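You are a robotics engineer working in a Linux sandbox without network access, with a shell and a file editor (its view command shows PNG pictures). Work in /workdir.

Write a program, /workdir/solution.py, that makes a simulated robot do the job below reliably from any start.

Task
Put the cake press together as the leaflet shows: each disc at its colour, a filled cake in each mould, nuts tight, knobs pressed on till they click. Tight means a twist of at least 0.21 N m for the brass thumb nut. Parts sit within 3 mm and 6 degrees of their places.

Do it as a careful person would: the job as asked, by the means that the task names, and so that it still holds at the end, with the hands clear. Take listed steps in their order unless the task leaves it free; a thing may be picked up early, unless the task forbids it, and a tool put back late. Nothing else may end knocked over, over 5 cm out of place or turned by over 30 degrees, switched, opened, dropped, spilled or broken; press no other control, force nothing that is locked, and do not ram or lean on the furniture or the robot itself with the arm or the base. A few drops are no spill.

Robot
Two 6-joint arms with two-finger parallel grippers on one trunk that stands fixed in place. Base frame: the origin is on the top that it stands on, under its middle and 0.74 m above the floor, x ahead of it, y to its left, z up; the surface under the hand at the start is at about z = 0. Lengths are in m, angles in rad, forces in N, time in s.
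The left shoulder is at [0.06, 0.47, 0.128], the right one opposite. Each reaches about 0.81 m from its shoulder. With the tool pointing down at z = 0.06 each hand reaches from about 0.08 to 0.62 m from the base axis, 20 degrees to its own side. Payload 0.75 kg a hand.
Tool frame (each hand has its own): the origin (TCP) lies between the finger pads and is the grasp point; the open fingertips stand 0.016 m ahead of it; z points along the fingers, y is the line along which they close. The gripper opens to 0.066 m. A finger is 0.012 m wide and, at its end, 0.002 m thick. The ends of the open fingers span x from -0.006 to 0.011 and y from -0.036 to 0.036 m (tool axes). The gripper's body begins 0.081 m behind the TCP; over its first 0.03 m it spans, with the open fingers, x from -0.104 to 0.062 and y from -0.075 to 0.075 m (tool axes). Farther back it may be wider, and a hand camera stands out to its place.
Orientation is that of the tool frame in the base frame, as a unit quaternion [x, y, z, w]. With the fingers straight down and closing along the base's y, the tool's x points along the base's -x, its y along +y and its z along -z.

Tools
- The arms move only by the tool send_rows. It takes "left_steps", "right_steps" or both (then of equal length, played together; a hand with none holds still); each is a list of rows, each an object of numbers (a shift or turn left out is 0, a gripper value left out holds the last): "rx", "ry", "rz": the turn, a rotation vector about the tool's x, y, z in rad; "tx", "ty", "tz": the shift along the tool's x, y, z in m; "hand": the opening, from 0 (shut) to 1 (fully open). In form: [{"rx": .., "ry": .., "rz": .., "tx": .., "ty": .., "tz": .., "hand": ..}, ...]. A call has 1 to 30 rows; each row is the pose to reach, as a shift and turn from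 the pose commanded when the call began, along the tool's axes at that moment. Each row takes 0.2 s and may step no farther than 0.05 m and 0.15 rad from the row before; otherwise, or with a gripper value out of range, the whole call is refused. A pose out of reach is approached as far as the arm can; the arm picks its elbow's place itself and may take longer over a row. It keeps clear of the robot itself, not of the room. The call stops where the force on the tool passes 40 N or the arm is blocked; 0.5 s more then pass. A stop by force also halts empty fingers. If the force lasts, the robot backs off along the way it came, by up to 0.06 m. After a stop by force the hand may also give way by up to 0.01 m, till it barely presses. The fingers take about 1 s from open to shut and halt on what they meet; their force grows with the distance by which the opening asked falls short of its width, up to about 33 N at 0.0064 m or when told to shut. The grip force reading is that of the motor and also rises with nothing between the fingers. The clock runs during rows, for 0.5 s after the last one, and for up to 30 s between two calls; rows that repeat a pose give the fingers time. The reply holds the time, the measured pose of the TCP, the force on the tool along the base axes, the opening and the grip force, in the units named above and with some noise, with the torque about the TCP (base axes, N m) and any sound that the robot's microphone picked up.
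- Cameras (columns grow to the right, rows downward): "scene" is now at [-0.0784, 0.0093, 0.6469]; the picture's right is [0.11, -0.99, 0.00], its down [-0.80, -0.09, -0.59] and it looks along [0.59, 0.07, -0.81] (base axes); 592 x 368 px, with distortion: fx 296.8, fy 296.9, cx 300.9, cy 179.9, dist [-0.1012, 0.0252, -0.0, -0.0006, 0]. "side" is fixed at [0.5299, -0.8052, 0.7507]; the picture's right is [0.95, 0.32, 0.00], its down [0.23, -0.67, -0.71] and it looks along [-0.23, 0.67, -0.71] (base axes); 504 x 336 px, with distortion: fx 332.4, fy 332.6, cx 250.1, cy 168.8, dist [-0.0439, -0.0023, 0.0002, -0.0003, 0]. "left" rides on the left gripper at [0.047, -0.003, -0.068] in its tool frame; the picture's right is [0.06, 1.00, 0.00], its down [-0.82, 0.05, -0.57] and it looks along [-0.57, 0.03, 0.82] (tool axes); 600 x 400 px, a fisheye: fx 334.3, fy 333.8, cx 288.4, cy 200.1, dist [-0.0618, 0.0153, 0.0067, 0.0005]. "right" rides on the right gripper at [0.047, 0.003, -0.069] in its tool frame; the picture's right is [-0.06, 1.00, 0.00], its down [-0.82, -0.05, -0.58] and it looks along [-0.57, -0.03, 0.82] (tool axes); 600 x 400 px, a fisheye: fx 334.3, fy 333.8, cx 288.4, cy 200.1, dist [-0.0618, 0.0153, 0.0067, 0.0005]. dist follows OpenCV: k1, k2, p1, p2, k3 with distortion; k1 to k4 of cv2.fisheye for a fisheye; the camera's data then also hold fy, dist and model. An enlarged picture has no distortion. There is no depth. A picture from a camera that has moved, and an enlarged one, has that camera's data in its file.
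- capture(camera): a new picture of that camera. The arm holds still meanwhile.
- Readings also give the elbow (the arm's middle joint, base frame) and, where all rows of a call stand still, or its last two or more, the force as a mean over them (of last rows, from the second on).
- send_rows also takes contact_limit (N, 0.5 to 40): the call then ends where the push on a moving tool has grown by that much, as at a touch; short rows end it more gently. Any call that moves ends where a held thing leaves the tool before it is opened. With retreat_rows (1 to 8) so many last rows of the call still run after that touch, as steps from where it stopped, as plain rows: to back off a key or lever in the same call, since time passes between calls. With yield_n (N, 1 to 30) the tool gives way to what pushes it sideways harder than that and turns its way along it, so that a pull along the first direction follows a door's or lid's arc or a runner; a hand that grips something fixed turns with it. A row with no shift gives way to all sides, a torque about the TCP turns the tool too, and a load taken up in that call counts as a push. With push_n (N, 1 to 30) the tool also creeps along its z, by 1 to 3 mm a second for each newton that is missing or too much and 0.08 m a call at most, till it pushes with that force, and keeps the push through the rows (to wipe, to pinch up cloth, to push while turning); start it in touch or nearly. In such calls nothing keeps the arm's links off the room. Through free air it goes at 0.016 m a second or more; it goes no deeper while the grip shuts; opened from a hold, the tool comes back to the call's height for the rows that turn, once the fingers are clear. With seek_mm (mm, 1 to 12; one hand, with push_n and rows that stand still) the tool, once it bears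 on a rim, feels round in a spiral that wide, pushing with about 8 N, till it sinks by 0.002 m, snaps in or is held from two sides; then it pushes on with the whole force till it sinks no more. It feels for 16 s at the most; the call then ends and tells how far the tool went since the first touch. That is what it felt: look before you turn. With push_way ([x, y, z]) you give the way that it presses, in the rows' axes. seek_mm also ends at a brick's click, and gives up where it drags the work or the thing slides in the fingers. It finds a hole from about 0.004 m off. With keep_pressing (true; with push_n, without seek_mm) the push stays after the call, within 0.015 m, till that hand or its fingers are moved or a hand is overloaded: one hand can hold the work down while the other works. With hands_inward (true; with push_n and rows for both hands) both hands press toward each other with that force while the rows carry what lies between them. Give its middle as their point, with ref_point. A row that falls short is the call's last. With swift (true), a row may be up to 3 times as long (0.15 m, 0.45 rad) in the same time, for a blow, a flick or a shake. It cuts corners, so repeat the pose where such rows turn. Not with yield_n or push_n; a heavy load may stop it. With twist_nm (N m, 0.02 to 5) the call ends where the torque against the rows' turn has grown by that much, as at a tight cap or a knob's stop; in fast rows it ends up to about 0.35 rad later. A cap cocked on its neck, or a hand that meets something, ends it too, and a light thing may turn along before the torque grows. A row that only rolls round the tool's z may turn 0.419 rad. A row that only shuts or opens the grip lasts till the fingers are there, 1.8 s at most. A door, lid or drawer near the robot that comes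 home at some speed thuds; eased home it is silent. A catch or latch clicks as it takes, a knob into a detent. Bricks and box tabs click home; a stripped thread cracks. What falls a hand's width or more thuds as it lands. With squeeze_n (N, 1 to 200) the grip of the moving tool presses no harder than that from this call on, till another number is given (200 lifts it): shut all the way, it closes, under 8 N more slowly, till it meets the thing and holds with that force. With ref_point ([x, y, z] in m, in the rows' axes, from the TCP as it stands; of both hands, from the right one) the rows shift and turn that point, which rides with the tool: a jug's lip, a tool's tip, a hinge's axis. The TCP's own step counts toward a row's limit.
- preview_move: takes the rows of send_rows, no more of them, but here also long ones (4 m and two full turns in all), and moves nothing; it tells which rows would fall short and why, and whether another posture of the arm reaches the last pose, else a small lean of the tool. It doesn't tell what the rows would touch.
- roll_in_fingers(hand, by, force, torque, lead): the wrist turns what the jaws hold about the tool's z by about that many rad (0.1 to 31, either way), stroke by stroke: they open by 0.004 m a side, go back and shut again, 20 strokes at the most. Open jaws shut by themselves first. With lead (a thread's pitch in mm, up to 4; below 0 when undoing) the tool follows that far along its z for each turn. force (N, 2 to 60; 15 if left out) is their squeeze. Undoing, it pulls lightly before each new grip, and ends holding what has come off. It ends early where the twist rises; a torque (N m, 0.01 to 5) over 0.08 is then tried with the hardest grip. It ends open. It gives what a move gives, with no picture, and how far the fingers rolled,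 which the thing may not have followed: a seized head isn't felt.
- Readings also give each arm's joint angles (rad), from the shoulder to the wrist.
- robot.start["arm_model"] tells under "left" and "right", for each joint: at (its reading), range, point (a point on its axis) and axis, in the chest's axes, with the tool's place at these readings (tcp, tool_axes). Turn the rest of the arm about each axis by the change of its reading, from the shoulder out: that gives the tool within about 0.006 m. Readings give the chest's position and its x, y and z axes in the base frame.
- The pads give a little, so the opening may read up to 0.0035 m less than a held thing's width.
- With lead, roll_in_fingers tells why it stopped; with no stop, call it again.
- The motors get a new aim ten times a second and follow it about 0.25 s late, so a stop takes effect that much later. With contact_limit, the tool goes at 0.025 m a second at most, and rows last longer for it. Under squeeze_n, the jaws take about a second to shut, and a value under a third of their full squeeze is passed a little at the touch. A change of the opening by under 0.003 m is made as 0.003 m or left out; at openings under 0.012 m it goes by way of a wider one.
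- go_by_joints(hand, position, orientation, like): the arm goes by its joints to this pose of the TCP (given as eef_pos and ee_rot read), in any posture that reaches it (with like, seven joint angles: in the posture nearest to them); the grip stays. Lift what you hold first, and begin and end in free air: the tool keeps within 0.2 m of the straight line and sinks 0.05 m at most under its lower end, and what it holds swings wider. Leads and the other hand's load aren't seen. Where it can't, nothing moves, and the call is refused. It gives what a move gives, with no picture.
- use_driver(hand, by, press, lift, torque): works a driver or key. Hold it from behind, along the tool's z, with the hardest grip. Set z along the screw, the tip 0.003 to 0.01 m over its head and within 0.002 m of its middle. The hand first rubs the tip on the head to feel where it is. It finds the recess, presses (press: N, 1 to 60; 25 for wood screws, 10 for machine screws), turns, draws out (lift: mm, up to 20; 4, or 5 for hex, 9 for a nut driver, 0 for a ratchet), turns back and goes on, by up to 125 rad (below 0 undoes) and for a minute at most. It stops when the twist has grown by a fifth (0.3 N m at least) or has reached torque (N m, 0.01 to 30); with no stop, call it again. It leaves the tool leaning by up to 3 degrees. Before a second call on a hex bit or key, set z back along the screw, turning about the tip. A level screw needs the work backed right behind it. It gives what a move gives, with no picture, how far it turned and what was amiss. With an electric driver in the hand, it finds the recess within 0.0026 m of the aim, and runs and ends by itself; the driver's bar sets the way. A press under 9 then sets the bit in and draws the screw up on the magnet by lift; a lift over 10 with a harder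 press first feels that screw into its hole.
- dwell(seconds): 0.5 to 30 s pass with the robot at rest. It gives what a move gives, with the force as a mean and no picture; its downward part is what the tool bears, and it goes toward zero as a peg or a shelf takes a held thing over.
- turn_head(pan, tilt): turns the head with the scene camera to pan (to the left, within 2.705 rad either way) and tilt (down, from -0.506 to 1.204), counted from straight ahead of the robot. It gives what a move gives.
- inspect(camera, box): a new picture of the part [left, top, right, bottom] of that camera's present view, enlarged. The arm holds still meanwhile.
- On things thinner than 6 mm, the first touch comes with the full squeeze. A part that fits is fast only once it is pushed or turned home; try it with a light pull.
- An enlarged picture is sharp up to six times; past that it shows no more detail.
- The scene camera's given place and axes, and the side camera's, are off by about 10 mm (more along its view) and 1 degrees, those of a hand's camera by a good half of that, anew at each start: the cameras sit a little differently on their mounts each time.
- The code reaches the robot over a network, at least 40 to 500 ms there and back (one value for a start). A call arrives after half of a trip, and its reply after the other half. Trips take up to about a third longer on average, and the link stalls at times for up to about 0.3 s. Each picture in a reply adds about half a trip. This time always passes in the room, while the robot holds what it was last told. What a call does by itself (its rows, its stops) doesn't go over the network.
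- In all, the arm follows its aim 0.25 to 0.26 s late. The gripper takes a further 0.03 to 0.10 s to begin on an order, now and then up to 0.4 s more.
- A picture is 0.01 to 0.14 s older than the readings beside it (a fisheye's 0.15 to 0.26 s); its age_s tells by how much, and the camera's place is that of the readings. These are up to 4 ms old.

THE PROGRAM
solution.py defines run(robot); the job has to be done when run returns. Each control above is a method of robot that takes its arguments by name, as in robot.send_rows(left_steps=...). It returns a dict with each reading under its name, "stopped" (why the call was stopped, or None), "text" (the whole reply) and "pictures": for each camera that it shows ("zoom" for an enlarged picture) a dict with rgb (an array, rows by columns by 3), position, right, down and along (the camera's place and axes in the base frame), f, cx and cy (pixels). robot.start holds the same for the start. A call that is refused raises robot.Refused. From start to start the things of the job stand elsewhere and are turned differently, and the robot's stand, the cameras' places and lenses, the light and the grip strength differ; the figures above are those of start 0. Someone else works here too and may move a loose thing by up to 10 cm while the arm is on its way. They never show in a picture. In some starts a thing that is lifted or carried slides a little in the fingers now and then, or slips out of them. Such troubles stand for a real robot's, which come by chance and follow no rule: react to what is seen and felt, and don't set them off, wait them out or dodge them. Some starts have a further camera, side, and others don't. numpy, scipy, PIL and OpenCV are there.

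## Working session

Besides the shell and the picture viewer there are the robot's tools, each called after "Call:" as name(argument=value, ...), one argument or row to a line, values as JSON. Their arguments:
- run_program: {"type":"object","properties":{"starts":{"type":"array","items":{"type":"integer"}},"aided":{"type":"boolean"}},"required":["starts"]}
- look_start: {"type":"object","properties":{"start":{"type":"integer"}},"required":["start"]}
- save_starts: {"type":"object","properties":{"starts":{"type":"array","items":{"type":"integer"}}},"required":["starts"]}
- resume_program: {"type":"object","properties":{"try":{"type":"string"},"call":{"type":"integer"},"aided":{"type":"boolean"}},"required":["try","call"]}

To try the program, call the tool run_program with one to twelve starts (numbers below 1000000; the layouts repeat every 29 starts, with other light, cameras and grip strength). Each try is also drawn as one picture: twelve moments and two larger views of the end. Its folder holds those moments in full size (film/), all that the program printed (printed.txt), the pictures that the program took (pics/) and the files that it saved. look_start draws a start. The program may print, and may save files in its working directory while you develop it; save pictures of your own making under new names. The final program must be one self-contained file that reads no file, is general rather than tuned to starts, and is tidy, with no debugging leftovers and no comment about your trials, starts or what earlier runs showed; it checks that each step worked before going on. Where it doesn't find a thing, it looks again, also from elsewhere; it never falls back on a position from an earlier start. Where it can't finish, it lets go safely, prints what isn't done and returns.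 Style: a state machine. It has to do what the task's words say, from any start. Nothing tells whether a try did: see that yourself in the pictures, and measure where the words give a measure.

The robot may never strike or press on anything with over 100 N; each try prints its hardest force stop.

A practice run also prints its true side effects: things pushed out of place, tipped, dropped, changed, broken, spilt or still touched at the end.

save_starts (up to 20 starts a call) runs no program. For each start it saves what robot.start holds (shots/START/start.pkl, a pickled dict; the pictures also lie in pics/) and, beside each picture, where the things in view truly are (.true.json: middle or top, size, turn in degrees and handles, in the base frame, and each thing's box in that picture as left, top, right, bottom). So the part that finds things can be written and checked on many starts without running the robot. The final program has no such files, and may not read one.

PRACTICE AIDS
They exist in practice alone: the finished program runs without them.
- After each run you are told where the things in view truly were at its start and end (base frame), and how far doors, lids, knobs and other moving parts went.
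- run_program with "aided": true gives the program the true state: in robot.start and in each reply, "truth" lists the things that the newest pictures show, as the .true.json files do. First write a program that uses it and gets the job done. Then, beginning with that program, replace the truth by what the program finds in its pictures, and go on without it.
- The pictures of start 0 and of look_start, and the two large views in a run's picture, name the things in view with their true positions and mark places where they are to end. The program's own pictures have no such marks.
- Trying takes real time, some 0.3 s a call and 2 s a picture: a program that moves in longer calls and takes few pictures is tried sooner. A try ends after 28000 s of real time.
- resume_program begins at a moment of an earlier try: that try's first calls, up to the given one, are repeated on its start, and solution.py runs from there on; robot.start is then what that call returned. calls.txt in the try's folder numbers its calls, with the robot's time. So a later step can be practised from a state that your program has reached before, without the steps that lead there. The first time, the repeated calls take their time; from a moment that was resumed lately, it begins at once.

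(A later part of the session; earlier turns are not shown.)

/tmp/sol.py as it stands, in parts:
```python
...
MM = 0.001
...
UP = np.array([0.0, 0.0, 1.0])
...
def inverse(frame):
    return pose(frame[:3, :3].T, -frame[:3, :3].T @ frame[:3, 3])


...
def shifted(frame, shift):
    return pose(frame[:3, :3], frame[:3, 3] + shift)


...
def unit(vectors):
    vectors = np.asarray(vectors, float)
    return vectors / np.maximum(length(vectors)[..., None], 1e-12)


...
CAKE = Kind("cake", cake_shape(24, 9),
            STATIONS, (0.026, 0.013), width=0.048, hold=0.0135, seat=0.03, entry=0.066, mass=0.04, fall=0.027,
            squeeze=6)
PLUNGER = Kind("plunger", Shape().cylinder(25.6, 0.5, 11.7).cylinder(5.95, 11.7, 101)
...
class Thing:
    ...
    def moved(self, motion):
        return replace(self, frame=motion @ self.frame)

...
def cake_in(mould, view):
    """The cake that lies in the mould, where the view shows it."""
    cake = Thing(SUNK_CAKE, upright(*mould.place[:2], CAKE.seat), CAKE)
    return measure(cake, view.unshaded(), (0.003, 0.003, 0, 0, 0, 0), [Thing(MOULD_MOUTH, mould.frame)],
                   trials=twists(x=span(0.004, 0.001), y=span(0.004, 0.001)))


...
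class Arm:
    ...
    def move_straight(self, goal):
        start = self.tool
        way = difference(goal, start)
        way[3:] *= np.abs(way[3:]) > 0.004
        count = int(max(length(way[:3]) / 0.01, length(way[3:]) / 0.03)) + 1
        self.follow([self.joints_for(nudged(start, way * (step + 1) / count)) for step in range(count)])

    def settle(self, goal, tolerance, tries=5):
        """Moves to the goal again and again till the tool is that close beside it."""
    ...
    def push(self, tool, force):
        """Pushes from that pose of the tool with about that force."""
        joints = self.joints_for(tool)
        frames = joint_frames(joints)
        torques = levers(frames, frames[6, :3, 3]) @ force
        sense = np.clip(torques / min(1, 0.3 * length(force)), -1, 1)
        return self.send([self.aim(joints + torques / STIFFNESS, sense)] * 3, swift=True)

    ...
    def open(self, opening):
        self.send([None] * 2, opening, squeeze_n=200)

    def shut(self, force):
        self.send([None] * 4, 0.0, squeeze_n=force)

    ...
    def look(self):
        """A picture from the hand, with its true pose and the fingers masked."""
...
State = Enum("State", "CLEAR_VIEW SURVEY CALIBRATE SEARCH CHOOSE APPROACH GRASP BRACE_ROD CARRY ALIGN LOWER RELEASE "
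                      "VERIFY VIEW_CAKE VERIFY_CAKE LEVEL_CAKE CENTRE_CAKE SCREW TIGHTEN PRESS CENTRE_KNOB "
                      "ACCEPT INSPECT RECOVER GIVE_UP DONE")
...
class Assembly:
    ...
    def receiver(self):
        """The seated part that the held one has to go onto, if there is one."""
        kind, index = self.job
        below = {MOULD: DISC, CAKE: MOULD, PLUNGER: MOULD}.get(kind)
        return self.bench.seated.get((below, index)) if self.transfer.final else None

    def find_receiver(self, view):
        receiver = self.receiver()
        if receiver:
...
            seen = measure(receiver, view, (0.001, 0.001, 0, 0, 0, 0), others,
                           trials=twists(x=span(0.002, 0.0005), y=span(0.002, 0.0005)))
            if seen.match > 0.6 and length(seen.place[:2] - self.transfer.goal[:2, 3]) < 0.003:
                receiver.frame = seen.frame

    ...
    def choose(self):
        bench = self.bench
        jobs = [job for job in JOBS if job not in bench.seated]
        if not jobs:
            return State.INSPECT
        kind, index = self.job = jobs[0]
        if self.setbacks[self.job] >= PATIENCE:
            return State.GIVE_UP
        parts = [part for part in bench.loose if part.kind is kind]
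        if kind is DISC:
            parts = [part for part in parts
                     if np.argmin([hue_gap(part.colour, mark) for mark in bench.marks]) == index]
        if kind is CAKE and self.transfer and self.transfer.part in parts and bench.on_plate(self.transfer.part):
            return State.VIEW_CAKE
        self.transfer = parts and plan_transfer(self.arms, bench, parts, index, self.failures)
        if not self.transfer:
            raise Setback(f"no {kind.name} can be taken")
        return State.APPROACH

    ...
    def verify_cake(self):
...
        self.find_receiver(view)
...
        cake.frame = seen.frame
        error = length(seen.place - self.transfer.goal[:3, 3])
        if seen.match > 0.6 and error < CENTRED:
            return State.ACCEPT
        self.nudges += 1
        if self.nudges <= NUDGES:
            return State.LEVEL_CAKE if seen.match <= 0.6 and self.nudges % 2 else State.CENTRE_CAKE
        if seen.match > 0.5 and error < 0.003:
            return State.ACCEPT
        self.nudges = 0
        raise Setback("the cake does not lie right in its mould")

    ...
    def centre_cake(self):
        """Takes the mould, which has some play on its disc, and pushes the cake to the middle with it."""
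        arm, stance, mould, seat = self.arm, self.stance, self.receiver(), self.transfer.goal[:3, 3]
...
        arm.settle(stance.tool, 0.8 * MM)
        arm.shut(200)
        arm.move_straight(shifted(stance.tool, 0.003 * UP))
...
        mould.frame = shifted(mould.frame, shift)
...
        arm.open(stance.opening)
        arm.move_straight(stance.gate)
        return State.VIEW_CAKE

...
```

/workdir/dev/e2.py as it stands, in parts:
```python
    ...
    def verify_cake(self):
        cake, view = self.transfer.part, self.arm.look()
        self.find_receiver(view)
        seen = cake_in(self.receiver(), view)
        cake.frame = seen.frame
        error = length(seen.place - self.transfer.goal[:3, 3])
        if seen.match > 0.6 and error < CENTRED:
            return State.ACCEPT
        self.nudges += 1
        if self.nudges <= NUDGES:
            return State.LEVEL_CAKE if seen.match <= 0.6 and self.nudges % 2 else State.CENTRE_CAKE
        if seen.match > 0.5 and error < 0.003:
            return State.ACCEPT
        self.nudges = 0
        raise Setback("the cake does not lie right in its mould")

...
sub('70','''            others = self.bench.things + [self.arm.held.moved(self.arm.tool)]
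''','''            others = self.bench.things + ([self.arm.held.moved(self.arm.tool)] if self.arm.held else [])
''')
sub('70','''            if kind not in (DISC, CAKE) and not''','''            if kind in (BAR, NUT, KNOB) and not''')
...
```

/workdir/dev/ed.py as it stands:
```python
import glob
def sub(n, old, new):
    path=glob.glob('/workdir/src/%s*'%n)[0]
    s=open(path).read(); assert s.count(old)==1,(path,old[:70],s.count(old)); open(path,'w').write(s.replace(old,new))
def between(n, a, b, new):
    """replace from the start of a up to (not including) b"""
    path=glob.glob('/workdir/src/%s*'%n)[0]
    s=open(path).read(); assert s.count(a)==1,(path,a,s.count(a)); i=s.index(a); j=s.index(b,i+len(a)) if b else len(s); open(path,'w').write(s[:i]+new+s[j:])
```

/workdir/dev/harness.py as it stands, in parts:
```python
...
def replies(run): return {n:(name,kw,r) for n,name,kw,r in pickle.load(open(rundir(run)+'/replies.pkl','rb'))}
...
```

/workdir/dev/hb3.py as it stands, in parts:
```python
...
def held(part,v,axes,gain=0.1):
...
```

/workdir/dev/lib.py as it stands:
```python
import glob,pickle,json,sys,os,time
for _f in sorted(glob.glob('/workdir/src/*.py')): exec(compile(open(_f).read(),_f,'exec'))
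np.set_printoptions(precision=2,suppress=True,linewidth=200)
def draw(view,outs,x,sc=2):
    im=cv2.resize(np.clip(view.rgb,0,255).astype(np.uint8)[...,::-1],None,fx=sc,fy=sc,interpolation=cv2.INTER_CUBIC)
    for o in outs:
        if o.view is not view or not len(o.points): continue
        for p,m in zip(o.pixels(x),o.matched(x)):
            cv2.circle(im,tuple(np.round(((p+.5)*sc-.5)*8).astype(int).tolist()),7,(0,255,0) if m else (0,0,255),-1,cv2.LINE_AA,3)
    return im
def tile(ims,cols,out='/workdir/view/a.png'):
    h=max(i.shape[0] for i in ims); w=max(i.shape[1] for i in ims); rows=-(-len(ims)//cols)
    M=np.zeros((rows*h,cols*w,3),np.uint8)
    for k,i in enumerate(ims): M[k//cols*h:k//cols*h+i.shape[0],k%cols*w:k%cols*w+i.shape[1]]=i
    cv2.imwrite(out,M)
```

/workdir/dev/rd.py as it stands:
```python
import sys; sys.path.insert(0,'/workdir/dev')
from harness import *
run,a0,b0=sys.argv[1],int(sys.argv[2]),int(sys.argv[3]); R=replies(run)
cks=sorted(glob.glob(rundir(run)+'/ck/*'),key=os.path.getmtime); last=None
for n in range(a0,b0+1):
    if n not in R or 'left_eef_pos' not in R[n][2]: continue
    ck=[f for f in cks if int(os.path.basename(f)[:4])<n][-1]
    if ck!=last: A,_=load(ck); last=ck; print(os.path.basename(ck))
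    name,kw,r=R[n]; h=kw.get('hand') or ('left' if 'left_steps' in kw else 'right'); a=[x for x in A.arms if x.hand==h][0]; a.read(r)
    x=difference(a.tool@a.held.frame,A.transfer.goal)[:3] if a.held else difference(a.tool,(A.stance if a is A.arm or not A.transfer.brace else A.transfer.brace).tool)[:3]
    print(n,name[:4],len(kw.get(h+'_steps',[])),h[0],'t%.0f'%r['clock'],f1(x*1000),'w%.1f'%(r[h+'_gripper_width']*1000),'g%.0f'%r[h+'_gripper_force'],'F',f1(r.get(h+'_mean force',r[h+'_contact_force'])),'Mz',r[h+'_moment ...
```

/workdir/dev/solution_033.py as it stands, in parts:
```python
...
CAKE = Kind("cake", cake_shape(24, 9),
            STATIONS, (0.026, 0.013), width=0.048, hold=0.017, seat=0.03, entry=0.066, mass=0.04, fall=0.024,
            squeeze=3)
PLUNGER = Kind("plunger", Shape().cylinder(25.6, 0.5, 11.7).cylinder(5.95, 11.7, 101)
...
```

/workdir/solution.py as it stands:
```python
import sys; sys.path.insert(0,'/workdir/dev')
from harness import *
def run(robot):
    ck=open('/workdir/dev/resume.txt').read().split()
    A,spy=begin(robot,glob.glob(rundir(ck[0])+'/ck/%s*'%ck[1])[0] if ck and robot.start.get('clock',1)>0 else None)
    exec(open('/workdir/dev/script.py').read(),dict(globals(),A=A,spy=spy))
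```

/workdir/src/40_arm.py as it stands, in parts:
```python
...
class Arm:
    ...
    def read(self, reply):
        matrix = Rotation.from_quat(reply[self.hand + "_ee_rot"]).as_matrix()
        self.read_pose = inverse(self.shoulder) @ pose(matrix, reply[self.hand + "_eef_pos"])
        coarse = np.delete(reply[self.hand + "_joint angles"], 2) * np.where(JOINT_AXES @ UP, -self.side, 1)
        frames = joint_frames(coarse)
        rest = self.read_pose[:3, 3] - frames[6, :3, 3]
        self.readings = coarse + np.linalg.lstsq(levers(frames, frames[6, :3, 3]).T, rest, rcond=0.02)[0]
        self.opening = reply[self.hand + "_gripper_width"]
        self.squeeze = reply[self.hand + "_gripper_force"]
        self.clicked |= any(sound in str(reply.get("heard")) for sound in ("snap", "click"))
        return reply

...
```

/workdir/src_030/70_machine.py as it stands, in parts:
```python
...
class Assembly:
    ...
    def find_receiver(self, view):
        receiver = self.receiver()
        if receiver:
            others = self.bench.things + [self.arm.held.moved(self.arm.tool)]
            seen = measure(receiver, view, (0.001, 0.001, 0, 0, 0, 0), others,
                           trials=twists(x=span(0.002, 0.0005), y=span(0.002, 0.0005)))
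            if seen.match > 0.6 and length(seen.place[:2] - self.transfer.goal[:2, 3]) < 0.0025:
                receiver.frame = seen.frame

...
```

```bash
cd /workdir/dev && python - <<'E'
from ed import *
sub('25','hold=0.017, seat=0.03, entry=0.066, mass=0.04, fall=0.024,\n            squeeze=3)','hold=0.0135, seat=0.03, entry=0.066, mass=0.04, fall=0.027,\n            squeeze=6)')
between('70','        arm, stance, mould, seat = self.arm, self.stance, self.receiver()','        return State.VIEW_CAKE\n\n    def screw','''        arm, stance, mould, seat = self.arm, self.stance, self.receiver(), self.transfer.goal[:3, 3]
        way = unit(seat - self.transfer.part.place)
        arm.settle(stance.tool, 0.8 * MM)
        arm.shut(200)
        arm.move_straight(shifted(stance.tool, 0.003 * UP))
        arm.push(arm.tool, (0.5 + self.nudges) * way)
        shift = (seat + 0.0006 * way - mould.place) * (1, 1, 0)
        mould.frame = shifted(mould.frame, shift)
        arm.settle(shifted(stance.tool, shift), 0.8 * MM, 3)
        arm.open(stance.opening)
        arm.move_straight(stance.gate)
''')
sub('70','''        cake, view = self.transfer.part, self.arm.look()
        self.find_receiver(view)
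        seen = cake_in(self.receiver(), view)
''','''        cake, mould, view = self.transfer.part, self.receiver(), self.arm.look()
        before = mould.frame
        self.find_receiver(view)
        self.stance = replace(self.stance, way=mould.frame @ inverse(before) @ self.stance.way)
        seen = cake_in(mould, view)
''')
sub('70','self.transfer.goal[:2, 3]) < 0.0025:','self.transfer.goal[:2, 3]) < 0.003:')
sub('70','''            others = self.bench.things + ([self.arm.held.moved(self.arm.tool)] if self.arm.held else [])
''','''            others = self.bench.fixtures + ([self.arm.held.moved(self.arm.tool)] if self.arm.held else [])
''')
E
echo 'go(A,spy)' > script.py; python build.py /tmp/sol.py
```

```text
2047 lines
unused wrapped
unused lean_of
```

Call:
run_program(
  starts=[28,11,15,17,20,22,23,25,26,27],
  aided=true,
)

```text
start 28: the program ran to its end; ended at 2142 s after 969 calls; force stops 0; side effects: none; picture: runs/037_start28/film.png
truly, at the start (base frame, m): red pattern disc middle [0.385, 0.167, 0.007], turned -112.0 degrees; tall ring mould middle [0.343, 0.411, 0.025], turned -59.0 degrees; filled cake middle [0.244, -0.43, 0.017], turned -101.0 degrees; plunger middle [0.398, 0.015, 0.057], turned 34.0 degrees; yellow pattern disc middle [0.478, 0.215, 0.007], turned -89.0 degrees; tall ring mould middle [0.379, 0.302, 0.025], turned -85.0 degrees; filled cake middle [0.318, -0.444, 0.017], turned -31.0 degrees; plunger middle [0.604, -0.352, 0.057], turned 80.0 degrees; green pattern disc middle [0.179, 0.091, 0.007], turned -85.0 degrees; tall ring mould middle [0.587, 0.336, 0.025], turned 165.0 degrees; filled cake middle [0.392, -0.458, 0.017], turned 39.0 degrees; plunger middle [0.4, -0.259, 0.057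], turned 153.0 degrees; guide bar middle [0.109, 0.053, 0.006], turned 94.0 degrees; black knob middle [0.286, 0.189, 0.014], turned -59.0 degrees; black knob middle [0.297, 0.249, 0.014], turned -97.0 degrees; black knob middle [0.06, 0.336, 0.014], turned -74.0 degrees
truly, at the end (base frame, m): red pattern disc middle [0.3, 0.048, 0.023], turned -122.0 degrees; tall ring mould middle [0.299, 0.048, 0.041], turned -109.0 degrees; filled cake middle [0.3, 0.047, 0.043], turned -53.0 degrees; plunger middle [0.299, 0.048, 0.113], turned 25.0 degrees; tall ring mould middle [0.3, -0.035, 0.041], turned 95.0 degrees; filled cake middle [0.299, -0.118, 0.043], turned 3.0 degrees; plunger middle [0.3, -0.116, 0.113], turned 121.0 degrees; green pattern disc middle [0.301, -0.117, 0.023], turned 143.0 degrees; tall ring mould middle [0.301, -0.117, 0.041], turned 85.0 degrees; filled cake middle [0.301, -0.035, 0.043], turned 94.0 degrees; plunger middle [0.3, -0.034, 0.113], turned -176.0 degrees; guide bar middle [0.3, -0.035, 0.108], turned 90.0 degrees; black knob middle [0.3, -0.116, 0.171], turned 121.0 degrees; black knob middle [0.299, 0.048, 0.171], turned -106.0 degrees; black knob middle [0.3, -0.034, 0.171], turned -94.0 degrees; brass thumb nut middle [0.3, 0.103, 0.123], turned 2.0 degrees
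Setback in GRASP: the right hand does not get where it should
Setback in APPROACH: the left hand does not get where it should

start 11: the program ran to its end; ended at 1593 s after 831 calls; force stops 0; side effects: none; picture: runs/037_start11/film.png
truly, at the start (base frame, m): red pattern disc middle [0.318, 0.236, 0.007], turned -87.0 degrees; tall ring mould middle [0.254, 0.394, 0.025], turned -94.0 degrees; filled cake middle [0.227, -0.371, 0.017], turned -111.0 degrees; plunger middle [-0.008, -0.347, 0.057], turned -54.0 degrees; yellow pattern disc middle [0.386, 0.056, 0.007], turned -3.0 degrees; tall ring mould middle [0.342, 0.321, 0.025], turned -93.0 degrees; filled cake middle [0.297, -0.398, 0.017], turned -41.0 degrees; plunger middle [0.381, -0.082, 0.057], turned -126.0 degrees; green pattern disc middle [0.2, 0.21, 0.007], turned -149.0 degrees; tall ring mould middle [0.467, 0.22, 0.025], turned -103.0 degrees; filled cake middle [0.367, -0.425, 0.017], turned 29.0 degrees; plunger middle [0.322, -0.252, 0.057], turned 74.0 degrees; guide bar middle [0.158, -0.035, 0.006], turned -90.0 degrees; black knob middle [0.1, 0.091, 0.014], turned -76.0 degrees; black knob middle [0.067, 0.318, 0.014], turned 123.0 degrees; black knob middle [0.185, 0.391, 0.014], turned -99.0 degrees
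truly, at the end (base frame, m): red pattern disc middle [0.251, 0.047, 0.023], turned -87.0 degrees; tall ring mould middle [0.252, 0.047, 0.041], turned -131.0 degrees; filled cake middle [0.253, 0.046, 0.043], turned -67.0 degrees; plunger middle [0.25, -0.034, 0.113], turned -103.0 degrees; tall ring mould middle [0.25, -0.034, 0.041], turned -133.0 degrees; filled cake middle [0.252, -0.118, 0.043], turned -12.0 degrees; plunger middle [0.252, 0.047, 0.113], turned -104.0 degrees; green pattern disc middle [0.251, -0.116, 0.023], turned -146.0 degrees; tall ring mould middle [0.251, -0.117, 0.041], turned -68.0 degrees; filled cake middle [0.249, -0.033, 0.043], turned 88.0 degrees; plunger middle [0.25, -0.117, 0.113], turned 95.0 degrees; guide bar middle [0.25, -0.034, 0.108], turned -90.0 degrees; black knob middle [0.25, -0.034, 0.171], turned -145.0 degrees; black knob middle [0.252, 0.047, 0.171], turned -157.0 degrees; black knob middle [0.25, -0.117, 0.171], turned -123.0 degrees; brass thumb nut middle [0.25, 0.103, 0.123], turned -2.0 degrees
Setback in CARRY: the left arm was stopped: stopped in row 9 (left hand): the held thing left the tool; the commanded pose is now the measured one

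start 15: the program ran to its end; ended at 1324 s after 715 calls; force stops 0; side effects: none; picture: runs/037_start15/film.png
truly, at the start (base frame, m): red pattern disc middle [0.397, 0.206, 0.007], turned -142.0 degrees; tall ring mould middle [0.296, 0.283, 0.025], turned 134.0 degrees; filled cake middle [0.304, -0.49, 0.017], turned -59.0 degrees; plunger middle [0.597, -0.302, 0.057], turned 1.0 degrees; yellow pattern disc middle [0.418, 0.064, 0.007], turned -30.0 degrees; tall ring mould middle [0.394, 0.307, 0.025], turned -103.0 degrees; filled cake middle [0.369, -0.452, 0.017], turned 11.0 degrees; plunger middle [0.422, -0.155, 0.057], turned -99.0 degrees; green pattern disc middle [0.302, 0.191, 0.007], turned -47.0 degrees; tall ring mould middle [0.538, 0.288, 0.025], turned -115.0 degrees; filled cake middle [0.433, -0.414, 0.017], turned 81.0 degrees; plunger middle [0.358, -0.29, 0.057], turned -79.0 degrees; guide bar middle [0.14, -0.006, 0.006], turned -99.0 degrees; black knob middle [0.046, 0.157, 0.014], turned 156.0 degrees; black knob middle [0.104, 0.292, 0.014], turned 22.0 degrees; black knob middle [0.183, 0.341, 0.014], turned -34.0 degrees
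truly, at the end (base frame, m): red pattern disc middle [0.301, 0.047, 0.023], turned -152.0 degrees; tall ring mould middle [0.301, -0.035, 0.041], turned 104.0 degrees; filled cake middle [0.3, -0.118, 0.043], turned 5.0 degrees; plunger middle [0.301, -0.116, 0.113], turned -39.0 degrees; yellow pattern disc middle [0.301, -0.035, 0.023], turned -50.0 degrees; tall ring mould middle [0.3, -0.117, 0.041], turned 158.0 degrees; filled cake middle [0.299, -0.035, 0.043], turned 74.0 degrees; plunger middle [0.301, 0.047, 0.113], turned -69.0 degrees; green pattern disc middle [0.3, -0.116, 0.023], turned 96.0 degrees; tall ring mould middle [0.301, 0.048, 0.041], turned -155.0 degrees; filled cake middle [0.299, 0.047, 0.043], turned 123.0 degrees; plunger middle [0.301, -0.035, 0.113], turned -49.0 degrees; guide bar middle [0.3, -0.036, 0.108], turned -90.0 degrees; black knob middle [0.046, 0.157, 0.014], turned 156.0 degrees; black knob middle [0.104, 0.292, 0.014], turned 22.0 degrees; black knob middle [0.183, 0.341, 0.014], turned -34.0 degrees
Setback in APPROACH: the right hand does not get where it should
Setback in APPROACH: the right hand does not get where it should
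Setback in APPROACH: the right hand does not get where it should
Setback in APPROACH: the right hand does not get where it should
Setback in APPROACH: the right hand does not get where it should
Setback in APPROACH: the right hand does not get where it should
Not done: nut 2, knob 1, knob 2, knob 3

start 17: the program ran to its end; ended at 1385 s after 728 calls; force stops 0; side effects: none; picture: runs/037_start17/film.png
truly, at the start (base frame, m): red pattern disc middle [0.38, 0.146, 0.007], turned -67.0 degrees; tall ring mould middle [0.267, 0.316, 0.025], turned -127.0 degrees; filled cake middle [0.234, -0.44, 0.017], turned -106.0 degrees; plunger middle [0.207, -0.295, 0.057], turned 84.0 degrees; yellow pattern disc middle [0.531, 0.187, 0.007], turned -109.0 degrees; tall ring mould middle [0.344, 0.45, 0.025], turned 55.0 degrees; filled cake middle [0.306, -0.46, 0.017], turned -36.0 degrees; plunger middle [0.411, -0.275, 0.057], turned 7.0 degrees; green pattern disc middle [0.267, 0.202, 0.007], turned 152.0 degrees; tall ring mould middle [0.454, 0.316, 0.025], turned 168.0 degrees; filled cake middle [0.378, -0.481, 0.017], turned 34.0 degrees; plunger middle [0.384, -0.188, 0.057], turned -170.0 degrees; guide bar middle [0.207, -0.028, 0.006], turned -90.0 degrees; black knob middle [0.109, 0.13, 0.014], turned 129.0 degrees; black knob middle [0.167, 0.195, 0.014], turned -5.0 degrees; black knob middle [0.155, 0.283, 0.014], turned 112.0 degrees
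truly, at the end (base frame, m): red pattern disc middle [0.3, 0.048, 0.023], turned -97.0 degrees; tall ring mould middle [0.3, -0.036, 0.041], turned -156.0 degrees; filled cake middle [0.3, 0.046, 0.043], turned -31.0 degrees; plunger middle [0.207, -0.295, 0.057], turned 84.0 degrees; yellow pattern disc middle [0.3, -0.036, 0.023], turned -142.0 degrees; tall ring mould middle [0.3, -0.118, 0.041], turned -46.0 degrees; filled cake middle [0.301, -0.034, 0.043], turned -50.0 degrees; plunger middle [0.411, -0.275, 0.057], turned 7.0 degrees; green pattern disc middle [0.3, -0.118, 0.023], turned 82.0 degrees; tall ring mould middle [0.3, 0.048, 0.041], turned 128.0 degrees; filled cake middle [0.378, -0.481, 0.017], turned 34.0 degrees; plunger middle [0.384, -0.188, 0.057], turned -170.0 degrees; guide bar middle [0.207, -0.028, 0.006], turned -90.0 degrees; black knob middle [0.109, 0.13, 0.014], turned 129.0 degrees; black knob middle [0.167, 0.195, 0.014], turned -5.0 degrees; black knob middle [0.155, 0.283, 0.014], turned 112.0 degrees
Setback in VERIFY_CAKE: the cake does not lie right in its mould
Setback in VERIFY_CAKE: the cake does not lie right in its mould
Setback in VERIFY_CAKE: the cake does not lie right in its mould
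Setback in VERIFY_CAKE: the cake does not lie right in its mould
Setback in VERIFY_CAKE: the cake does not lie right in its mould
Setback in VERIFY_CAKE: the cake does not lie right in its mould
Not done: cake 2, cake 3, plunger 1, plunger 2, plunger 3, bar 1, nut 1, nut 2, knob 1, knob 2, knob 3

start 20: the program ran to its end; ended at 1363 s after 734 calls; force stops 0; side effects: none; picture: runs/037_start20/film.png
truly, at the start (base frame, m): red pattern disc middle [0.388, 0.285, 0.007], turned 10.0 degrees; tall ring mould middle [0.359, 0.514, 0.025], turned 132.0 degrees; filled cake middle [0.274, -0.336, 0.017], turned -101.0 degrees; plunger middle [0.565, -0.296, 0.057], turned 50.0 degrees; yellow pattern disc middle [0.425, 0.186, 0.007], turned -19.0 degrees; tall ring mould middle [0.367, 0.373, 0.025], turned -88.0 degrees; filled cake middle [0.347, -0.35, 0.017], turned -31.0 degrees; plunger middle [0.217, -0.188, 0.057], turned -67.0 degrees; green pattern disc middle [0.282, 0.297, 0.007], turned 77.0 degrees; tall ring mould middle [0.638, 0.388, 0.025], turned 5.0 degrees; filled cake middle [0.421, -0.365, 0.017], turned 39.0 degrees; plunger middle [0.557, -0.201, 0.057], turned 108.0 degrees; guide bar middle [0.422, -0.037, 0.006], turned -89.0 degrees; black knob middle [0.211, 0.298, 0.014], turned -121.0 degrees; black knob middle [0.13, 0.288, 0.014], turned -79.0 degrees; black knob middle [0.227, 0.445, 0.014], turned -85.0 degrees
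truly, at the end (base frame, m): red pattern disc middle [0.301, 0.147, 0.023], turned -7.0 degrees; tall ring mould middle [0.302, 0.147, 0.041], turned 66.0 degrees; filled cake middle [0.302, 0.063, 0.043], turned -66.0 degrees; plunger middle [0.302, 0.065, 0.113], turned 132.0 degrees; yellow pattern disc middle [0.301, 0.065, 0.023], turned -37.0 degrees; tall ring mould middle [0.302, 0.065, 0.041], turned -127.0 degrees; filled cake middle [0.3, -0.019, 0.043], turned 5.0 degrees; plunger middle [0.302, 0.147, 0.113], turned -18.0 degrees; green pattern disc middle [0.301, -0.018, 0.023], turned 26.0 degrees; tall ring mould middle [0.302, -0.018, 0.041], turned -35.0 degrees; filled cake middle [0.299, 0.147, 0.043], turned 83.0 degrees; plunger middle [0.302, -0.017, 0.113], turned 168.0 degrees; guide bar middle [0.301, 0.066, 0.108], turned -90.0 degrees; black knob middle [0.211, 0.298, 0.014], turned -121.0 degrees; black knob middle [0.13, 0.288, 0.014], turned -79.0 degrees; black knob middle [0.227, 0.445, 0.014], turned -85.0 degrees
Setback in CHOOSE: no knob can be taken
Setback in CHOOSE: no knob can be taken
Setback in CHOOSE: no knob can be taken
Setback in CHOOSE: no knob can be taken
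Setback in CHOOSE: no knob can be taken
Setback in CHOOSE: no knob can be taken
Not done: knob 1, knob 2, knob 3

start 22: the program ran to its end; ended at 841 s after 396 calls; force stops 0; side effects: none; picture: runs/037_start22/film.png
truly, at the start (base frame, m): red pattern disc middle [0.404, 0.202, 0.007], turned -111.0 degrees; tall ring mould middle [0.337, 0.393, 0.025], turned 175.0 degrees; filled cake middle [0.278, -0.442, 0.017], turned -63.0 degrees; plunger middle [0.403, 0.072, 0.057], turned -32.0 degrees; yellow pattern disc middle [0.454, 0.303, 0.007], turned 58.0 degrees; tall ring mould middle [0.355, 0.295, 0.025], turned -117.0 degrees; filled cake middle [0.345, -0.408, 0.017], turned 7.0 degrees; plunger middle [0.398, -0.24, 0.057], turned -41.0 degrees; green pattern disc middle [0.234, 0.177, 0.007], turned -167.0 degrees; tall ring mould middle [0.499, 0.395, 0.025], turned -131.0 degrees; filled cake middle [0.411, -0.374, 0.017], turned 77.0 degrees; plunger middle [0.408, -0.076, 0.057], turned -82.0 degrees; guide bar middle [0.195, -0.044, 0.006], turned -86.0 degrees; black knob middle [0.117, 0.035, 0.014], turned -5.0 degrees; black knob middle [0.092, 0.214, 0.014], turned 130.0 degrees; black knob middle [0.313, 0.186, 0.014], turned 70.0 degrees
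truly, at the end (base frame, m): red pattern disc middle [0.299, 0.048, 0.023], turned 19.0 degrees; tall ring mould middle [0.338, 0.391, 0.025], turned 167.0 degrees; filled cake middle [0.278, -0.442, 0.017], turned -63.0 degrees; plunger middle [0.403, 0.072, 0.057], turned -32.0 degrees; yellow pattern disc middle [0.3, -0.034, 0.023], turned 8.0 degrees; tall ring mould middle [0.299, 0.048, 0.041], turned -147.0 degrees; filled cake middle [0.345, -0.408, 0.017], turned 7.0 degrees; plunger middle [0.398, -0.24, 0.057], turned -41.0 degrees; green pattern disc middle [0.3, -0.117, 0.023], turned -169.0 degrees; tall ring mould middle [0.301, -0.034, 0.041], turned 58.0 degrees; filled cake middle [0.411, -0.374, 0.017], turned 77.0 degrees; plunger middle [0.408, -0.076, 0.057], turned -82.0 degrees; guide bar middle [0.195, -0.044, 0.006], turned -86.0 degrees; black knob middle [0.117, 0.035, 0.014], turned -5.0 degrees; black knob middle [0.092, 0.214, 0.014], turned 130.0 degrees; black knob middle [0.313, 0.186, 0.014], turned 70.0 degrees
Setback in ALIGN: the left hand does not get where it should
Setback in ALIGN: the left hand does not get where it should
Setback in ALIGN: the left hand does not get where it should
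Setback in ALIGN: the left hand does not get where it should
Setback in ALIGN: the left hand does not get where it should
Setback in ALIGN: the left hand does not get where it should
Setback in LOWER: the mould does not go down into its place
Setback in LOWER: the left hand does not get where it should
Setback in LOWER: the mould does not go down into its place
Setback in LOWER: the mould does not go down into its place
Not done: mould 3, cake 1, cake 2, cake 3, plunger 1, plunger 2, plunger 3, bar 1, nut 1, nut 2, knob 1, knob 2, knob 3

start 23: the program ran to its end; ended at 2106 s after 1057 calls; force stops 0; side effects: none; picture: runs/037_start23/film.png
truly, at the start (base frame, m): red pattern disc middle [0.324, 0.206, 0.007], turned 163.0 degrees; tall ring mould middle [0.222, 0.417, 0.025], turned -89.0 degrees; filled cake middle [0.215, -0.351, 0.017], turned -91.0 degrees; plunger middle [0.133, -0.228, 0.057], turned 43.0 degrees; yellow pattern disc middle [0.406, 0.21, 0.007], turned -162.0 degrees; tall ring mould middle [0.374, 0.306, 0.025], turned -76.0 degrees; filled cake middle [0.29, -0.353, 0.017], turned -21.0 degrees; plunger middle [0.233, -0.226, 0.057], turned -109.0 degrees; green pattern disc middle [0.288, 0.309, 0.007], turned -126.0 degrees; tall ring mould middle [0.528, 0.316, 0.025], turned 23.0 degrees; filled cake middle [0.365, -0.354, 0.017], turned 49.0 degrees; plunger middle [0.419, -0.235, 0.057], turned -20.0 degrees; guide bar middle [0.377, -0.025, 0.006], turned -99.0 degrees; black knob middle [0.112, 0.215, 0.014], turned 42.0 degrees; black knob middle [0.059, 0.304, 0.014], turned -89.0 degrees; black knob middle [0.187, 0.354, 0.014], turned -87.0 degrees
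truly, at the end (base frame, m): red pattern disc middle [0.25, 0.098, 0.023], turned 123.0 degrees; tall ring mould middle [0.251, 0.097, 0.041], turned -129.0 degrees; filled cake middle [0.249, 0.014, 0.043], turned 135.0 degrees; plunger middle [0.252, 0.096, 0.113], turned 77.0 degrees; yellow pattern disc middle [0.25, 0.014, 0.023], turned 167.0 degrees; tall ring mould middle [0.25, -0.066, 0.041], turned -116.0 degrees; filled cake middle [0.248, -0.066, 0.043], turned 33.0 degrees; plunger middle [0.012, 0.118, 0.015], turned -126.0 degrees; green pattern disc middle [0.25, -0.067, 0.023], turned -146.0 degrees; tall ring mould middle [0.25, 0.014, 0.041], turned -28.0 degrees; filled cake middle [0.251, 0.096, 0.043], turned 96.0 degrees; plunger middle [0.251, 0.015, 0.113], turned 20.0 degrees; guide bar middle [0.377, -0.025, 0.006], turned -99.0 degrees; black knob middle [0.112, 0.215, 0.014], turned 42.0 degrees; black knob middle [0.059, 0.304, 0.014], turned -89.0 degrees; black knob middle [0.187, 0.354, 0.014], turned -87.0 degrees
Setback in CARRY: the right arm was stopped: stopped in row 11 (right hand): the held thing left the tool; the commanded pose is now the measured one
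Setback in VERIFY_CAKE: the cake does not lie right in its mould
Setback in VERIFY_CAKE: the cake does not lie right in its mould
Setback in VERIFY_CAKE: the cake does not lie right in its mould
Setback in CARRY: the left arm was stopped: stopped in row 7 (left hand): the held thing left the tool; the commanded pose is now the measured one
Setback in APPROACH: the plunger is not where it was
Setback in APPROACH: the plunger is not where it was
Setback in APPROACH: the plunger is not where it was
Setback in APPROACH: the plunger is not where it was
Setback in APPROACH: the plunger is not where it was
Setback in APPROACH: the plunger is not where it was
Not done: plunger 3, bar 1, nut 1, nut 2, knob 1, knob 2, knob 3

start 25: the program ran to its end; ended at 1758 s after 898 calls; force stops 0; side effects: none; picture: runs/037_start25/film.png
truly, at the start (base frame, m): red pattern disc middle [0.375, 0.375, 0.007], turned -65.0 degrees; tall ring mould middle [0.285, 0.484, 0.025], turned 4.0 degrees; filled cake middle [0.283, -0.291, 0.017], turned -92.0 degrees; plunger middle [0.06, 0.096, 0.057], turned 83.0 degrees; yellow pattern disc middle [0.549, 0.3, 0.007], turned 170.0 degrees; tall ring mould middle [0.376, 0.468, 0.025], turned 160.0 degrees; filled cake middle [0.358, -0.294, 0.017], turned -22.0 degrees; plunger middle [0.389, -0.119, 0.057], turned -163.0 degrees; green pattern disc middle [0.246, 0.313, 0.007], turned 93.0 degrees; tall ring mould middle [0.55, 0.451, 0.025], turned 136.0 degrees; filled cake middle [0.433, -0.297, 0.017], turned 48.0 degrees; plunger middle [0.398, -0.007, 0.057], turned 116.0 degrees; guide bar middle [0.21, 0.059, 0.006], turned -89.0 degrees; black knob middle [0.082, 0.289, 0.014], turned 88.0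 degrees; black knob middle [0.006, 0.286, 0.014], turned -85.0 degrees; black knob middle [0.217, 0.42, 0.014], turned -161.0 degrees
truly, at the end (base frame, m): red pattern disc middle [0.3, 0.146, 0.023], turned -85.0 degrees; tall ring mould middle [0.3, -0.016, 0.041], turned -56.0 degrees; filled cake middle [0.301, -0.018, 0.043], turned -74.0 degrees; plunger middle [0.301, 0.146, 0.113], turned 120.0 degrees; yellow pattern disc middle [0.3, 0.066, 0.023], turned 37.0 degrees; tall ring mould middle [0.301, 0.146, 0.041], turned 101.0 degrees; filled cake middle [0.3, 0.065, 0.043], turned 12.0 degrees; plunger middle [0.299, -0.016, 0.113], turned -154.0 degrees; green pattern disc middle [0.3, -0.017, 0.023], turned 45.0 degrees; tall ring mould middle [0.299, 0.066, 0.041], turned 78.0 degrees; filled cake middle [0.302, 0.147, 0.043], turned -164.0 degrees; plunger middle [0.299, 0.065, 0.113], turned -84.0 degrees; guide bar middle [0.3, 0.065, 0.108], turned -90.0 degrees; black knob middle [0.299, -0.016, 0.171], turned 116.0 degrees; black knob middle [0.299, 0.065, 0.171], turned -30.0 degrees; black knob middle [0.301, 0.146, 0.171], turned -171.0 degrees
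Setback in CARRY: the left arm was stopped: stopped in row 8 (left hand): the held thing left the tool; the commanded pose is now the measured one
Setback in APPROACH: the knob is not where it was

start 26: the program ran to its end; ended at 1579 s after 858 calls; force stops 0; side effects: none; picture: runs/037_start26/film.png
truly, at the start (base frame, m): red pattern disc middle [0.415, 0.262, 0.007], turned -28.0 degrees; tall ring mould middle [0.294, 0.369, 0.025], turned 10.0 degrees; filled cake middle [0.225, -0.411, 0.017], turned -91.0 degrees; plunger middle [0.284, -0.292, 0.057], turned 113.0 degrees; yellow pattern disc middle [0.391, 0.105, 0.007], turned -47.0 degrees; tall ring mould middle [0.404, 0.423, 0.025], turned 60.0 degrees; filled cake middle [0.3, -0.413, 0.017], turned -21.0 degrees; plunger middle [0.362, -0.137, 0.057], turned -54.0 degrees; green pattern disc middle [0.304, 0.253, 0.007], turned -61.0 degrees; tall ring mould middle [0.605, 0.257, 0.025], turned 80.0 degrees; filled cake middle [0.375, -0.414, 0.017], turned 49.0 degrees; plunger middle [0.491, -0.319, 0.057], turned -167.0 degrees; guide bar middle [0.137, -0.016, 0.006], turned -97.0 degrees; black knob middle [0.057, 0.152, 0.014], turned -65.0 degrees; black knob middle [0.126, 0.209, 0.014], turned -71.0 degrees; black knob middle [0.111, 0.315, 0.014], turned -169.0 degrees
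truly, at the end (base frame, m): red pattern disc middle [0.251, 0.047, 0.023], turned -48.0 degrees; tall ring mould middle [0.251, -0.034, 0.041], turned -39.0 degrees; filled cake middle [0.252, -0.034, 0.043], turned -43.0 degrees; plunger middle [0.252, -0.034, 0.113], turned 140.0 degrees; yellow pattern disc middle [0.25, -0.034, 0.023], turned -68.0 degrees; tall ring mould middle [0.25, 0.047, 0.041], turned 2.0 degrees; filled cake middle [0.251, -0.117, 0.043], turned 23.0 degrees; plunger middle [0.251, -0.116, 0.113], turned -46.0 degrees; green pattern disc middle [0.251, -0.116, 0.023], turned -90.0 degrees; tall ring mould middle [0.251, -0.115, 0.041], turned 180.0 degrees; filled cake middle [0.251, 0.045, 0.043], turned 88.0 degrees; plunger middle [0.25, 0.047, 0.113], turned -117.0 degrees; guide bar middle [0.251, -0.036, 0.108], turned -90.0 degrees; black knob middle [0.25, 0.047, 0.171], turned -88.0 degrees; black knob middle [0.252, -0.034, 0.171], turned -118.0 degrees; black knob middle [0.251, -0.116, 0.171], turned -146.0 degrees

start 27: the program ran to its end; ended at 1324 s after 695 calls; force stops 0; side effects: none; picture: runs/037_start27/film.png
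truly, at the start (base frame, m): red pattern disc middle [0.4, 0.197, 0.007], turned 122.0 degrees; tall ring mould middle [0.244, 0.334, 0.025], turned 77.0 degrees; filled cake middle [0.299, -0.475, 0.017], turned -74.0 degrees; plunger middle [0.446, -0.07, 0.057], turned -35.0 degrees; yellow pattern disc middle [0.588, 0.208, 0.007], turned 124.0 degrees; tall ring mould middle [0.403, 0.399, 0.025], turned 118.0 degrees; filled cake middle [0.371, -0.455, 0.017], turned -4.0 degrees; plunger middle [0.402, -0.203, 0.057], turned -41.0 degrees; green pattern disc middle [0.306, 0.248, 0.007], turned 150.0 degrees; tall ring mould middle [0.533, 0.352, 0.025], turned 138.0 degrees; filled cake middle [0.443, -0.434, 0.017], turned 66.0 degrees; plunger middle [0.403, -0.316, 0.057], turned 8.0 degrees; guide bar middle [0.185, -0.004, 0.006], turned -105.0 degrees; black knob middle [0.091, 0.166, 0.014], turned -89.0 degrees; black knob middle [0.233, 0.214, 0.014], turned -74.0 degrees; black knob middle [0.135, 0.3, 0.014], turned -56.0 degrees
truly, at the end (base frame, m): red pattern disc middle [0.301, 0.047, 0.023], turned 113.0 degrees; tall ring mould middle [0.301, -0.035, 0.041], turned -165.0 degrees; filled cake middle [0.3, 0.048, 0.043], turned -11.0 degrees; plunger middle [0.302, -0.117, 0.113], turned 112.0 degrees; yellow pattern disc middle [0.301, -0.035, 0.023], turned 92.0 degrees; tall ring mould middle [0.3, 0.047, 0.041], turned 69.0 degrees; filled cake middle [0.299, -0.036, 0.043], turned 62.0 degrees; plunger middle [0.301, 0.048, 0.113], turned -11.0 degrees; green pattern disc middle [0.3, -0.117, 0.023], turned -59.0 degrees; tall ring mould middle [0.301, -0.117, 0.041], turned 47.0 degrees; filled cake middle [0.301, -0.117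, 0.043], turned 113.0 degrees; plunger middle [0.301, -0.034, 0.113], turned 48.0 degrees; guide bar middle [0.3, -0.036, 0.108], turned -90.0 degrees; black knob middle [0.091, 0.166, 0.014], turned -89.0 degrees; black knob middle [0.233, 0.214, 0.014], turned -74.0 degrees; black knob middle [0.135, 0.3, 0.014], turned -56.0 degrees
Setback in CARRY: the right arm was stopped: stopped in row 8 (right hand): the held thing left the tool; the commanded pose is now the measured one
Setback in SCREW: the nut does not sit straight on its stud
Setback in VERIFY: the nut does not sit in its place
Setback in VERIFY: the nut does not sit in its place
Setback in SCREW: the nut does not sit straight on its stud
Setback in VERIFY: the nut does not sit in its place
Not done: nut 2, knob 1, knob 2, knob 3
```

```bash
cd /workdir/dev; for s in 15 22 28; do grep -B3 -A1 "does not get" ../runs/037_start$s/log.txt | grep -v " ov" | head -9 | cut -c1-150; done
```

```text
    #563 send_rows: right hand out of reach, approached as far as the arm can: row 2 (row 2: the arm would meet the robot's body; short by 0.004 m and
    #565 send_rows: right hand out of reach, approached as far as the arm can: row 2 (row 2: the arm would meet the robot's body; short by 0.004 m and
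    #567 send_rows: right hand out of reach, approached as far as the arm can: row 2 (row 2: the arm would meet the robot's body; short by 0.005 m and
!! Setback in APPROACH: the right hand does not get where it should
  APPROACH #550 t=1154 cpu=0.2 
--
    #590 send_rows: right hand out of reach, approached as far as the arm can: row 2 (row 2: the arm would meet the robot's body; short by 0.004 m and
    #592 send_rows: right hand out of reach, approached as far as the arm can: row 2 (row 2: the arm would meet the robot's body; short by 0.005 m and
    #594 send_rows: right hand out of reach, approached as far as the arm can: row 2 (row 2: the arm would meet the robot's body; short by 0.005 m and
!! Setback in ALIGN: the left hand does not get where it should
  ALIGN #131 t=313 cpu=0.1 w=50.2 part-goal [2.7 -3.1 14.1]
--
!! Setback in ALIGN: the left hand does not get where it should
  ALIGN #141 t=330 cpu=0.1 w=50.2 part-goal [1.7 -3.8 15.6]
--
!! Setback in ALIGN: the left hand does not get where it should
  ALIGN #248 t=558 cpu=0.2 w=57.0 part-goal [2.4 -3.1 15.6]
--
    #576 send_rows: right hand out of reach, approached as far as the arm can: row 1 (row 1: the arm would meet the robot's body; short by 0.003 m and
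    #578 send_rows: right hand out of reach, approached as far as the arm can: row 2 (row 2: the arm would meet the robot's body; short by 0.004 m and
    #580 send_rows: right hand out of reach, approached as far as the arm can: row 1 (row 1: the arm would meet the robot's body; short by 0.004 m and
!! Setback in GRASP: the right hand does not get where it should
  GRASP #570 t=1280 cpu=0.1 
--
    #775 send_rows: left hand out of reach, approached as far as the arm can: row 2 (row 2: the arm would meet the robot's body; short by 0.007 m and 
    #777 send_rows: left hand out of reach, approached as far as the arm can: row 2 (row 2: the arm would meet the robot's body; short by 0.007 m and 
    #779 send_rows: left hand out of reach, approached as far as the arm can: row 2 (row 2: the arm would meet the robot's body; short by 0.007 m and 
```

```bash
cd /workdir/dev && grep -h "#567" ../runs/037_start15/log.txt | cut -c1-600; grep -h "^CHOOSE" ../runs/037_start15/log.txt | tail -4; grep -h "^CHOOSE" ../runs/037_start28/log.txt | tail -9; cat > t.py <<'E'
from harness import *
for run,ns in (('037_start15',(561,563,567)),('037_start28',(576,580,775,779))):
    R=replies(run)
    for n in ns:
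        name,kw,r=R[n]; h='left' if 'left_steps' in kw else 'right'
        print(run,n,name,r.get(h+'_joint angles'),r.get(h+'_eef_pos'),r.get(h+'_ee_rot'))
E
python t.py; python rd.py 037_start22 128 141; grep -h "^CHOOSE" ../runs/037_start22/log.txt | head -8
```

```text
    #567 send_rows: right hand out of reach, approached as far as the arm can: row 2 (row 2: the arm would meet the robot's body; short by 0.005 m and 0.0 rad)
  RECOVER #567 t=1156 cpu=0.0 
CHOOSE #634 t=1226 cpu=0.0 nut 1 right final from [187.7 -439.5 -0.3] lean 0 cost 8.4
CHOOSE #661 t=1257 cpu=0.0 nut 1 right final from [187.6 -439.8 -0.3] lean 0 cost 10.5
CHOOSE #688 t=1288 cpu=0.0 nut 1 right final from [187.9 -439.5 -0.5] lean 0 cost 12.3
CHOOSE #715 t=1320 cpu=0.0 
CHOOSE #594 t=1294 cpu=0.4 nut 1 right to [110.0 -60.0] from [96.6 -344.7 -0.1] lean 20 cost 7.2
CHOOSE #615 t=1346 cpu=0.0 nut 1 right final from [110.4 -60.8 -0.0] lean 0 cost 0.1
CHOOSE #702 t=1542 cpu=0.1 knob 0 left final from [296.5 249.1 -0.0] lean 0 cost 0.1
CHOOSE #764 t=1691 cpu=0.3 knob 1 left to [110.0 -60.0] from [59.9 336.2 -0.0] lean 0 cost 5.4
CHOOSE #793 t=1732 cpu=0.5 knob 1 left to [110.0 60.0] from [60.1 335.9 -0.1] lean 10 cost 6.5
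CHOOSE #812 t=1780 cpu=0.2 knob 1 right final from [110.2 60.4 -0.0] lean 0 cost 1.2
CHOOSE #874 t=1932 cpu=0.5 knob 2 left to [110.0 -60.0] from [285.9 189.3 -0.0] lean 0 cost 5.0
CHOOSE #896 t=1984 cpu=0.1 knob 2 right final from [110.1 -60.4 -0.0] lean 0 cost 0.2
CHOOSE #958 t=2133 cpu=0.0 
037_start15 561 send_rows [0.213, -0.716, 0.0, 2.634, 0.035, 1.203, -0.461] [0.1897, -0.4352, 0.0915] [-0.325, 0.946, 0.015, 0.011]
037_start15 563 send_rows [0.218, -0.712, 0.0, 2.637, 0.033, 1.196, -0.456] [0.1901, -0.4346, 0.0907] [-0.324, 0.946, 0.014, 0.013]
037_start15 567 send_rows [0.227, -0.707, 0.0, 2.644, 0.031, 1.183, -0.447] [0.1903, -0.434, 0.088] [-0.324, 0.946, 0.014, 0.013]
037_start28 576 send_rows [1.225, -0.398, 0.0, 2.646, -0.082, 1.152, -0.162] [0.1153, -0.3601, 0.047] [-0.649, 0.749, -0.095, -0.093]
037_start28 580 send_rows [1.22, -0.393, 0.0, 2.646, -0.082, 1.148, -0.168] [0.1158, -0.3606, 0.0462] [-0.65, 0.748, -0.095, -0.095]
037_start28 775 send_rows [1.571, -0.714, 0.0, 2.618, 0.049, 1.236, -0.555] [0.0507, 0.3375, 0.0965] [0.869, 0.494, -0.022, -0.01]
037_start28 779 send_rows [1.571, -0.714, 0.0, 2.618, 0.049, 1.236, -0.555] [0.0507, 0.3376, 0.0963] [0.869, 0.494, -0.021, -0.01]
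0125_GRASP.pkl
128 send 7 l t295 [-0.8 -0.4 15.6] w50.2 g33 F [-0.6 -1.0 -1.9] Mz 0.04 roll 0.39
0128_CARRY.pkl
130 go_b 0 l t296 [132.7 246.8 14.6] w50.2 g33 F [-0.1 1.0 -3.2] Mz 0.06 roll 0.39
131 send 23 l t302 [1.6 -0.2 22.5] w50.2 g32 F [1.7 -5.4 -1.1] Mz -0.04 roll 0.11
0131_ALIGN.pkl
133 send 7 l t305 [2.4 -4.0 15.3] w50.2 g33 F [1.6 -5.9 7.9] Mz -0.08 roll 0.11
134 send 5 l t307 [2.4 -4.0 14.6] w50.2 g33 F [0.9 10.3 2.5] Mz -0.01 roll 0.11
135 send 5 l t310 [2.1 -3.5 15.1] w50.2 g32 F [-1.2 21.2 -0.5] Mz -0.02 roll 0.11
136 send 5 l t311 [2.6 -4.1 14.7] w50.2 g33 F [3.4 -15.3 10.1] Mz -0.1 roll 0.11
137 send 5 l t313 [2.7 -4.1 14.1] w50.2 g33 F [-1.3 13.1 1.8] Mz -0.01 roll 0.11
0137_RECOVER.pkl
138 go_b 0 l t314 [2.4 -3.0 14.3] w50.2 g33 F [-0.4 1.4 -0.7] Mz -0.03 roll 0.11
0138_CARRY.pkl
140 go_b 0 l t316 [2.3 -3.2 14.6] w50.2 g33 F [-0.5 0.8 -1.7] Mz -0.01 roll 0.11
141 send 7 l t319 [-1.3 -1.7 26.0] w50.2 g33 F [-0.1 -6.0 -1.1] Mz -0.02 roll 0.10
CHOOSE #67 t=162 cpu=0.2 disc 0 left final from [403.4 202.1 0.0] lean 0 cost 3.0
CHOOSE #89 t=210 cpu=0.1 disc 1 left final from [452.6 302.8 -0.0] lean 0 cost 0.6
CHOOSE #119 t=274 cpu=0.3 disc 2 left to [100.0 -70.0] from [232.9 177.3 0.0] lean 0 cost 7.1
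CHOOSE #157 t=349 cpu=0.4 disc 2 left final from [235.1 175.9 -0.9] lean 20 cost 7.9
CHOOSE #182 t=400 cpu=0.1 mould 0 left final from [353.5 295.1 -0.0] lean 0 cost 0.0
CHOOSE #205 t=446 cpu=0.0 mould 1 left final from [497.9 394.2 -0.0] lean 0 cost 1.6
CHOOSE #230 t=500 cpu=0.2 mould 2 left to [100.0 -70.0] from [335.7 392.9 -0.0] lean 0 cost 4.1
CHOOSE #275 t=599 cpu=0.3 mould 2 left to [100.0 -70.0] from [338.0 392.1 -0.5] lean 10 cost 5.3
```

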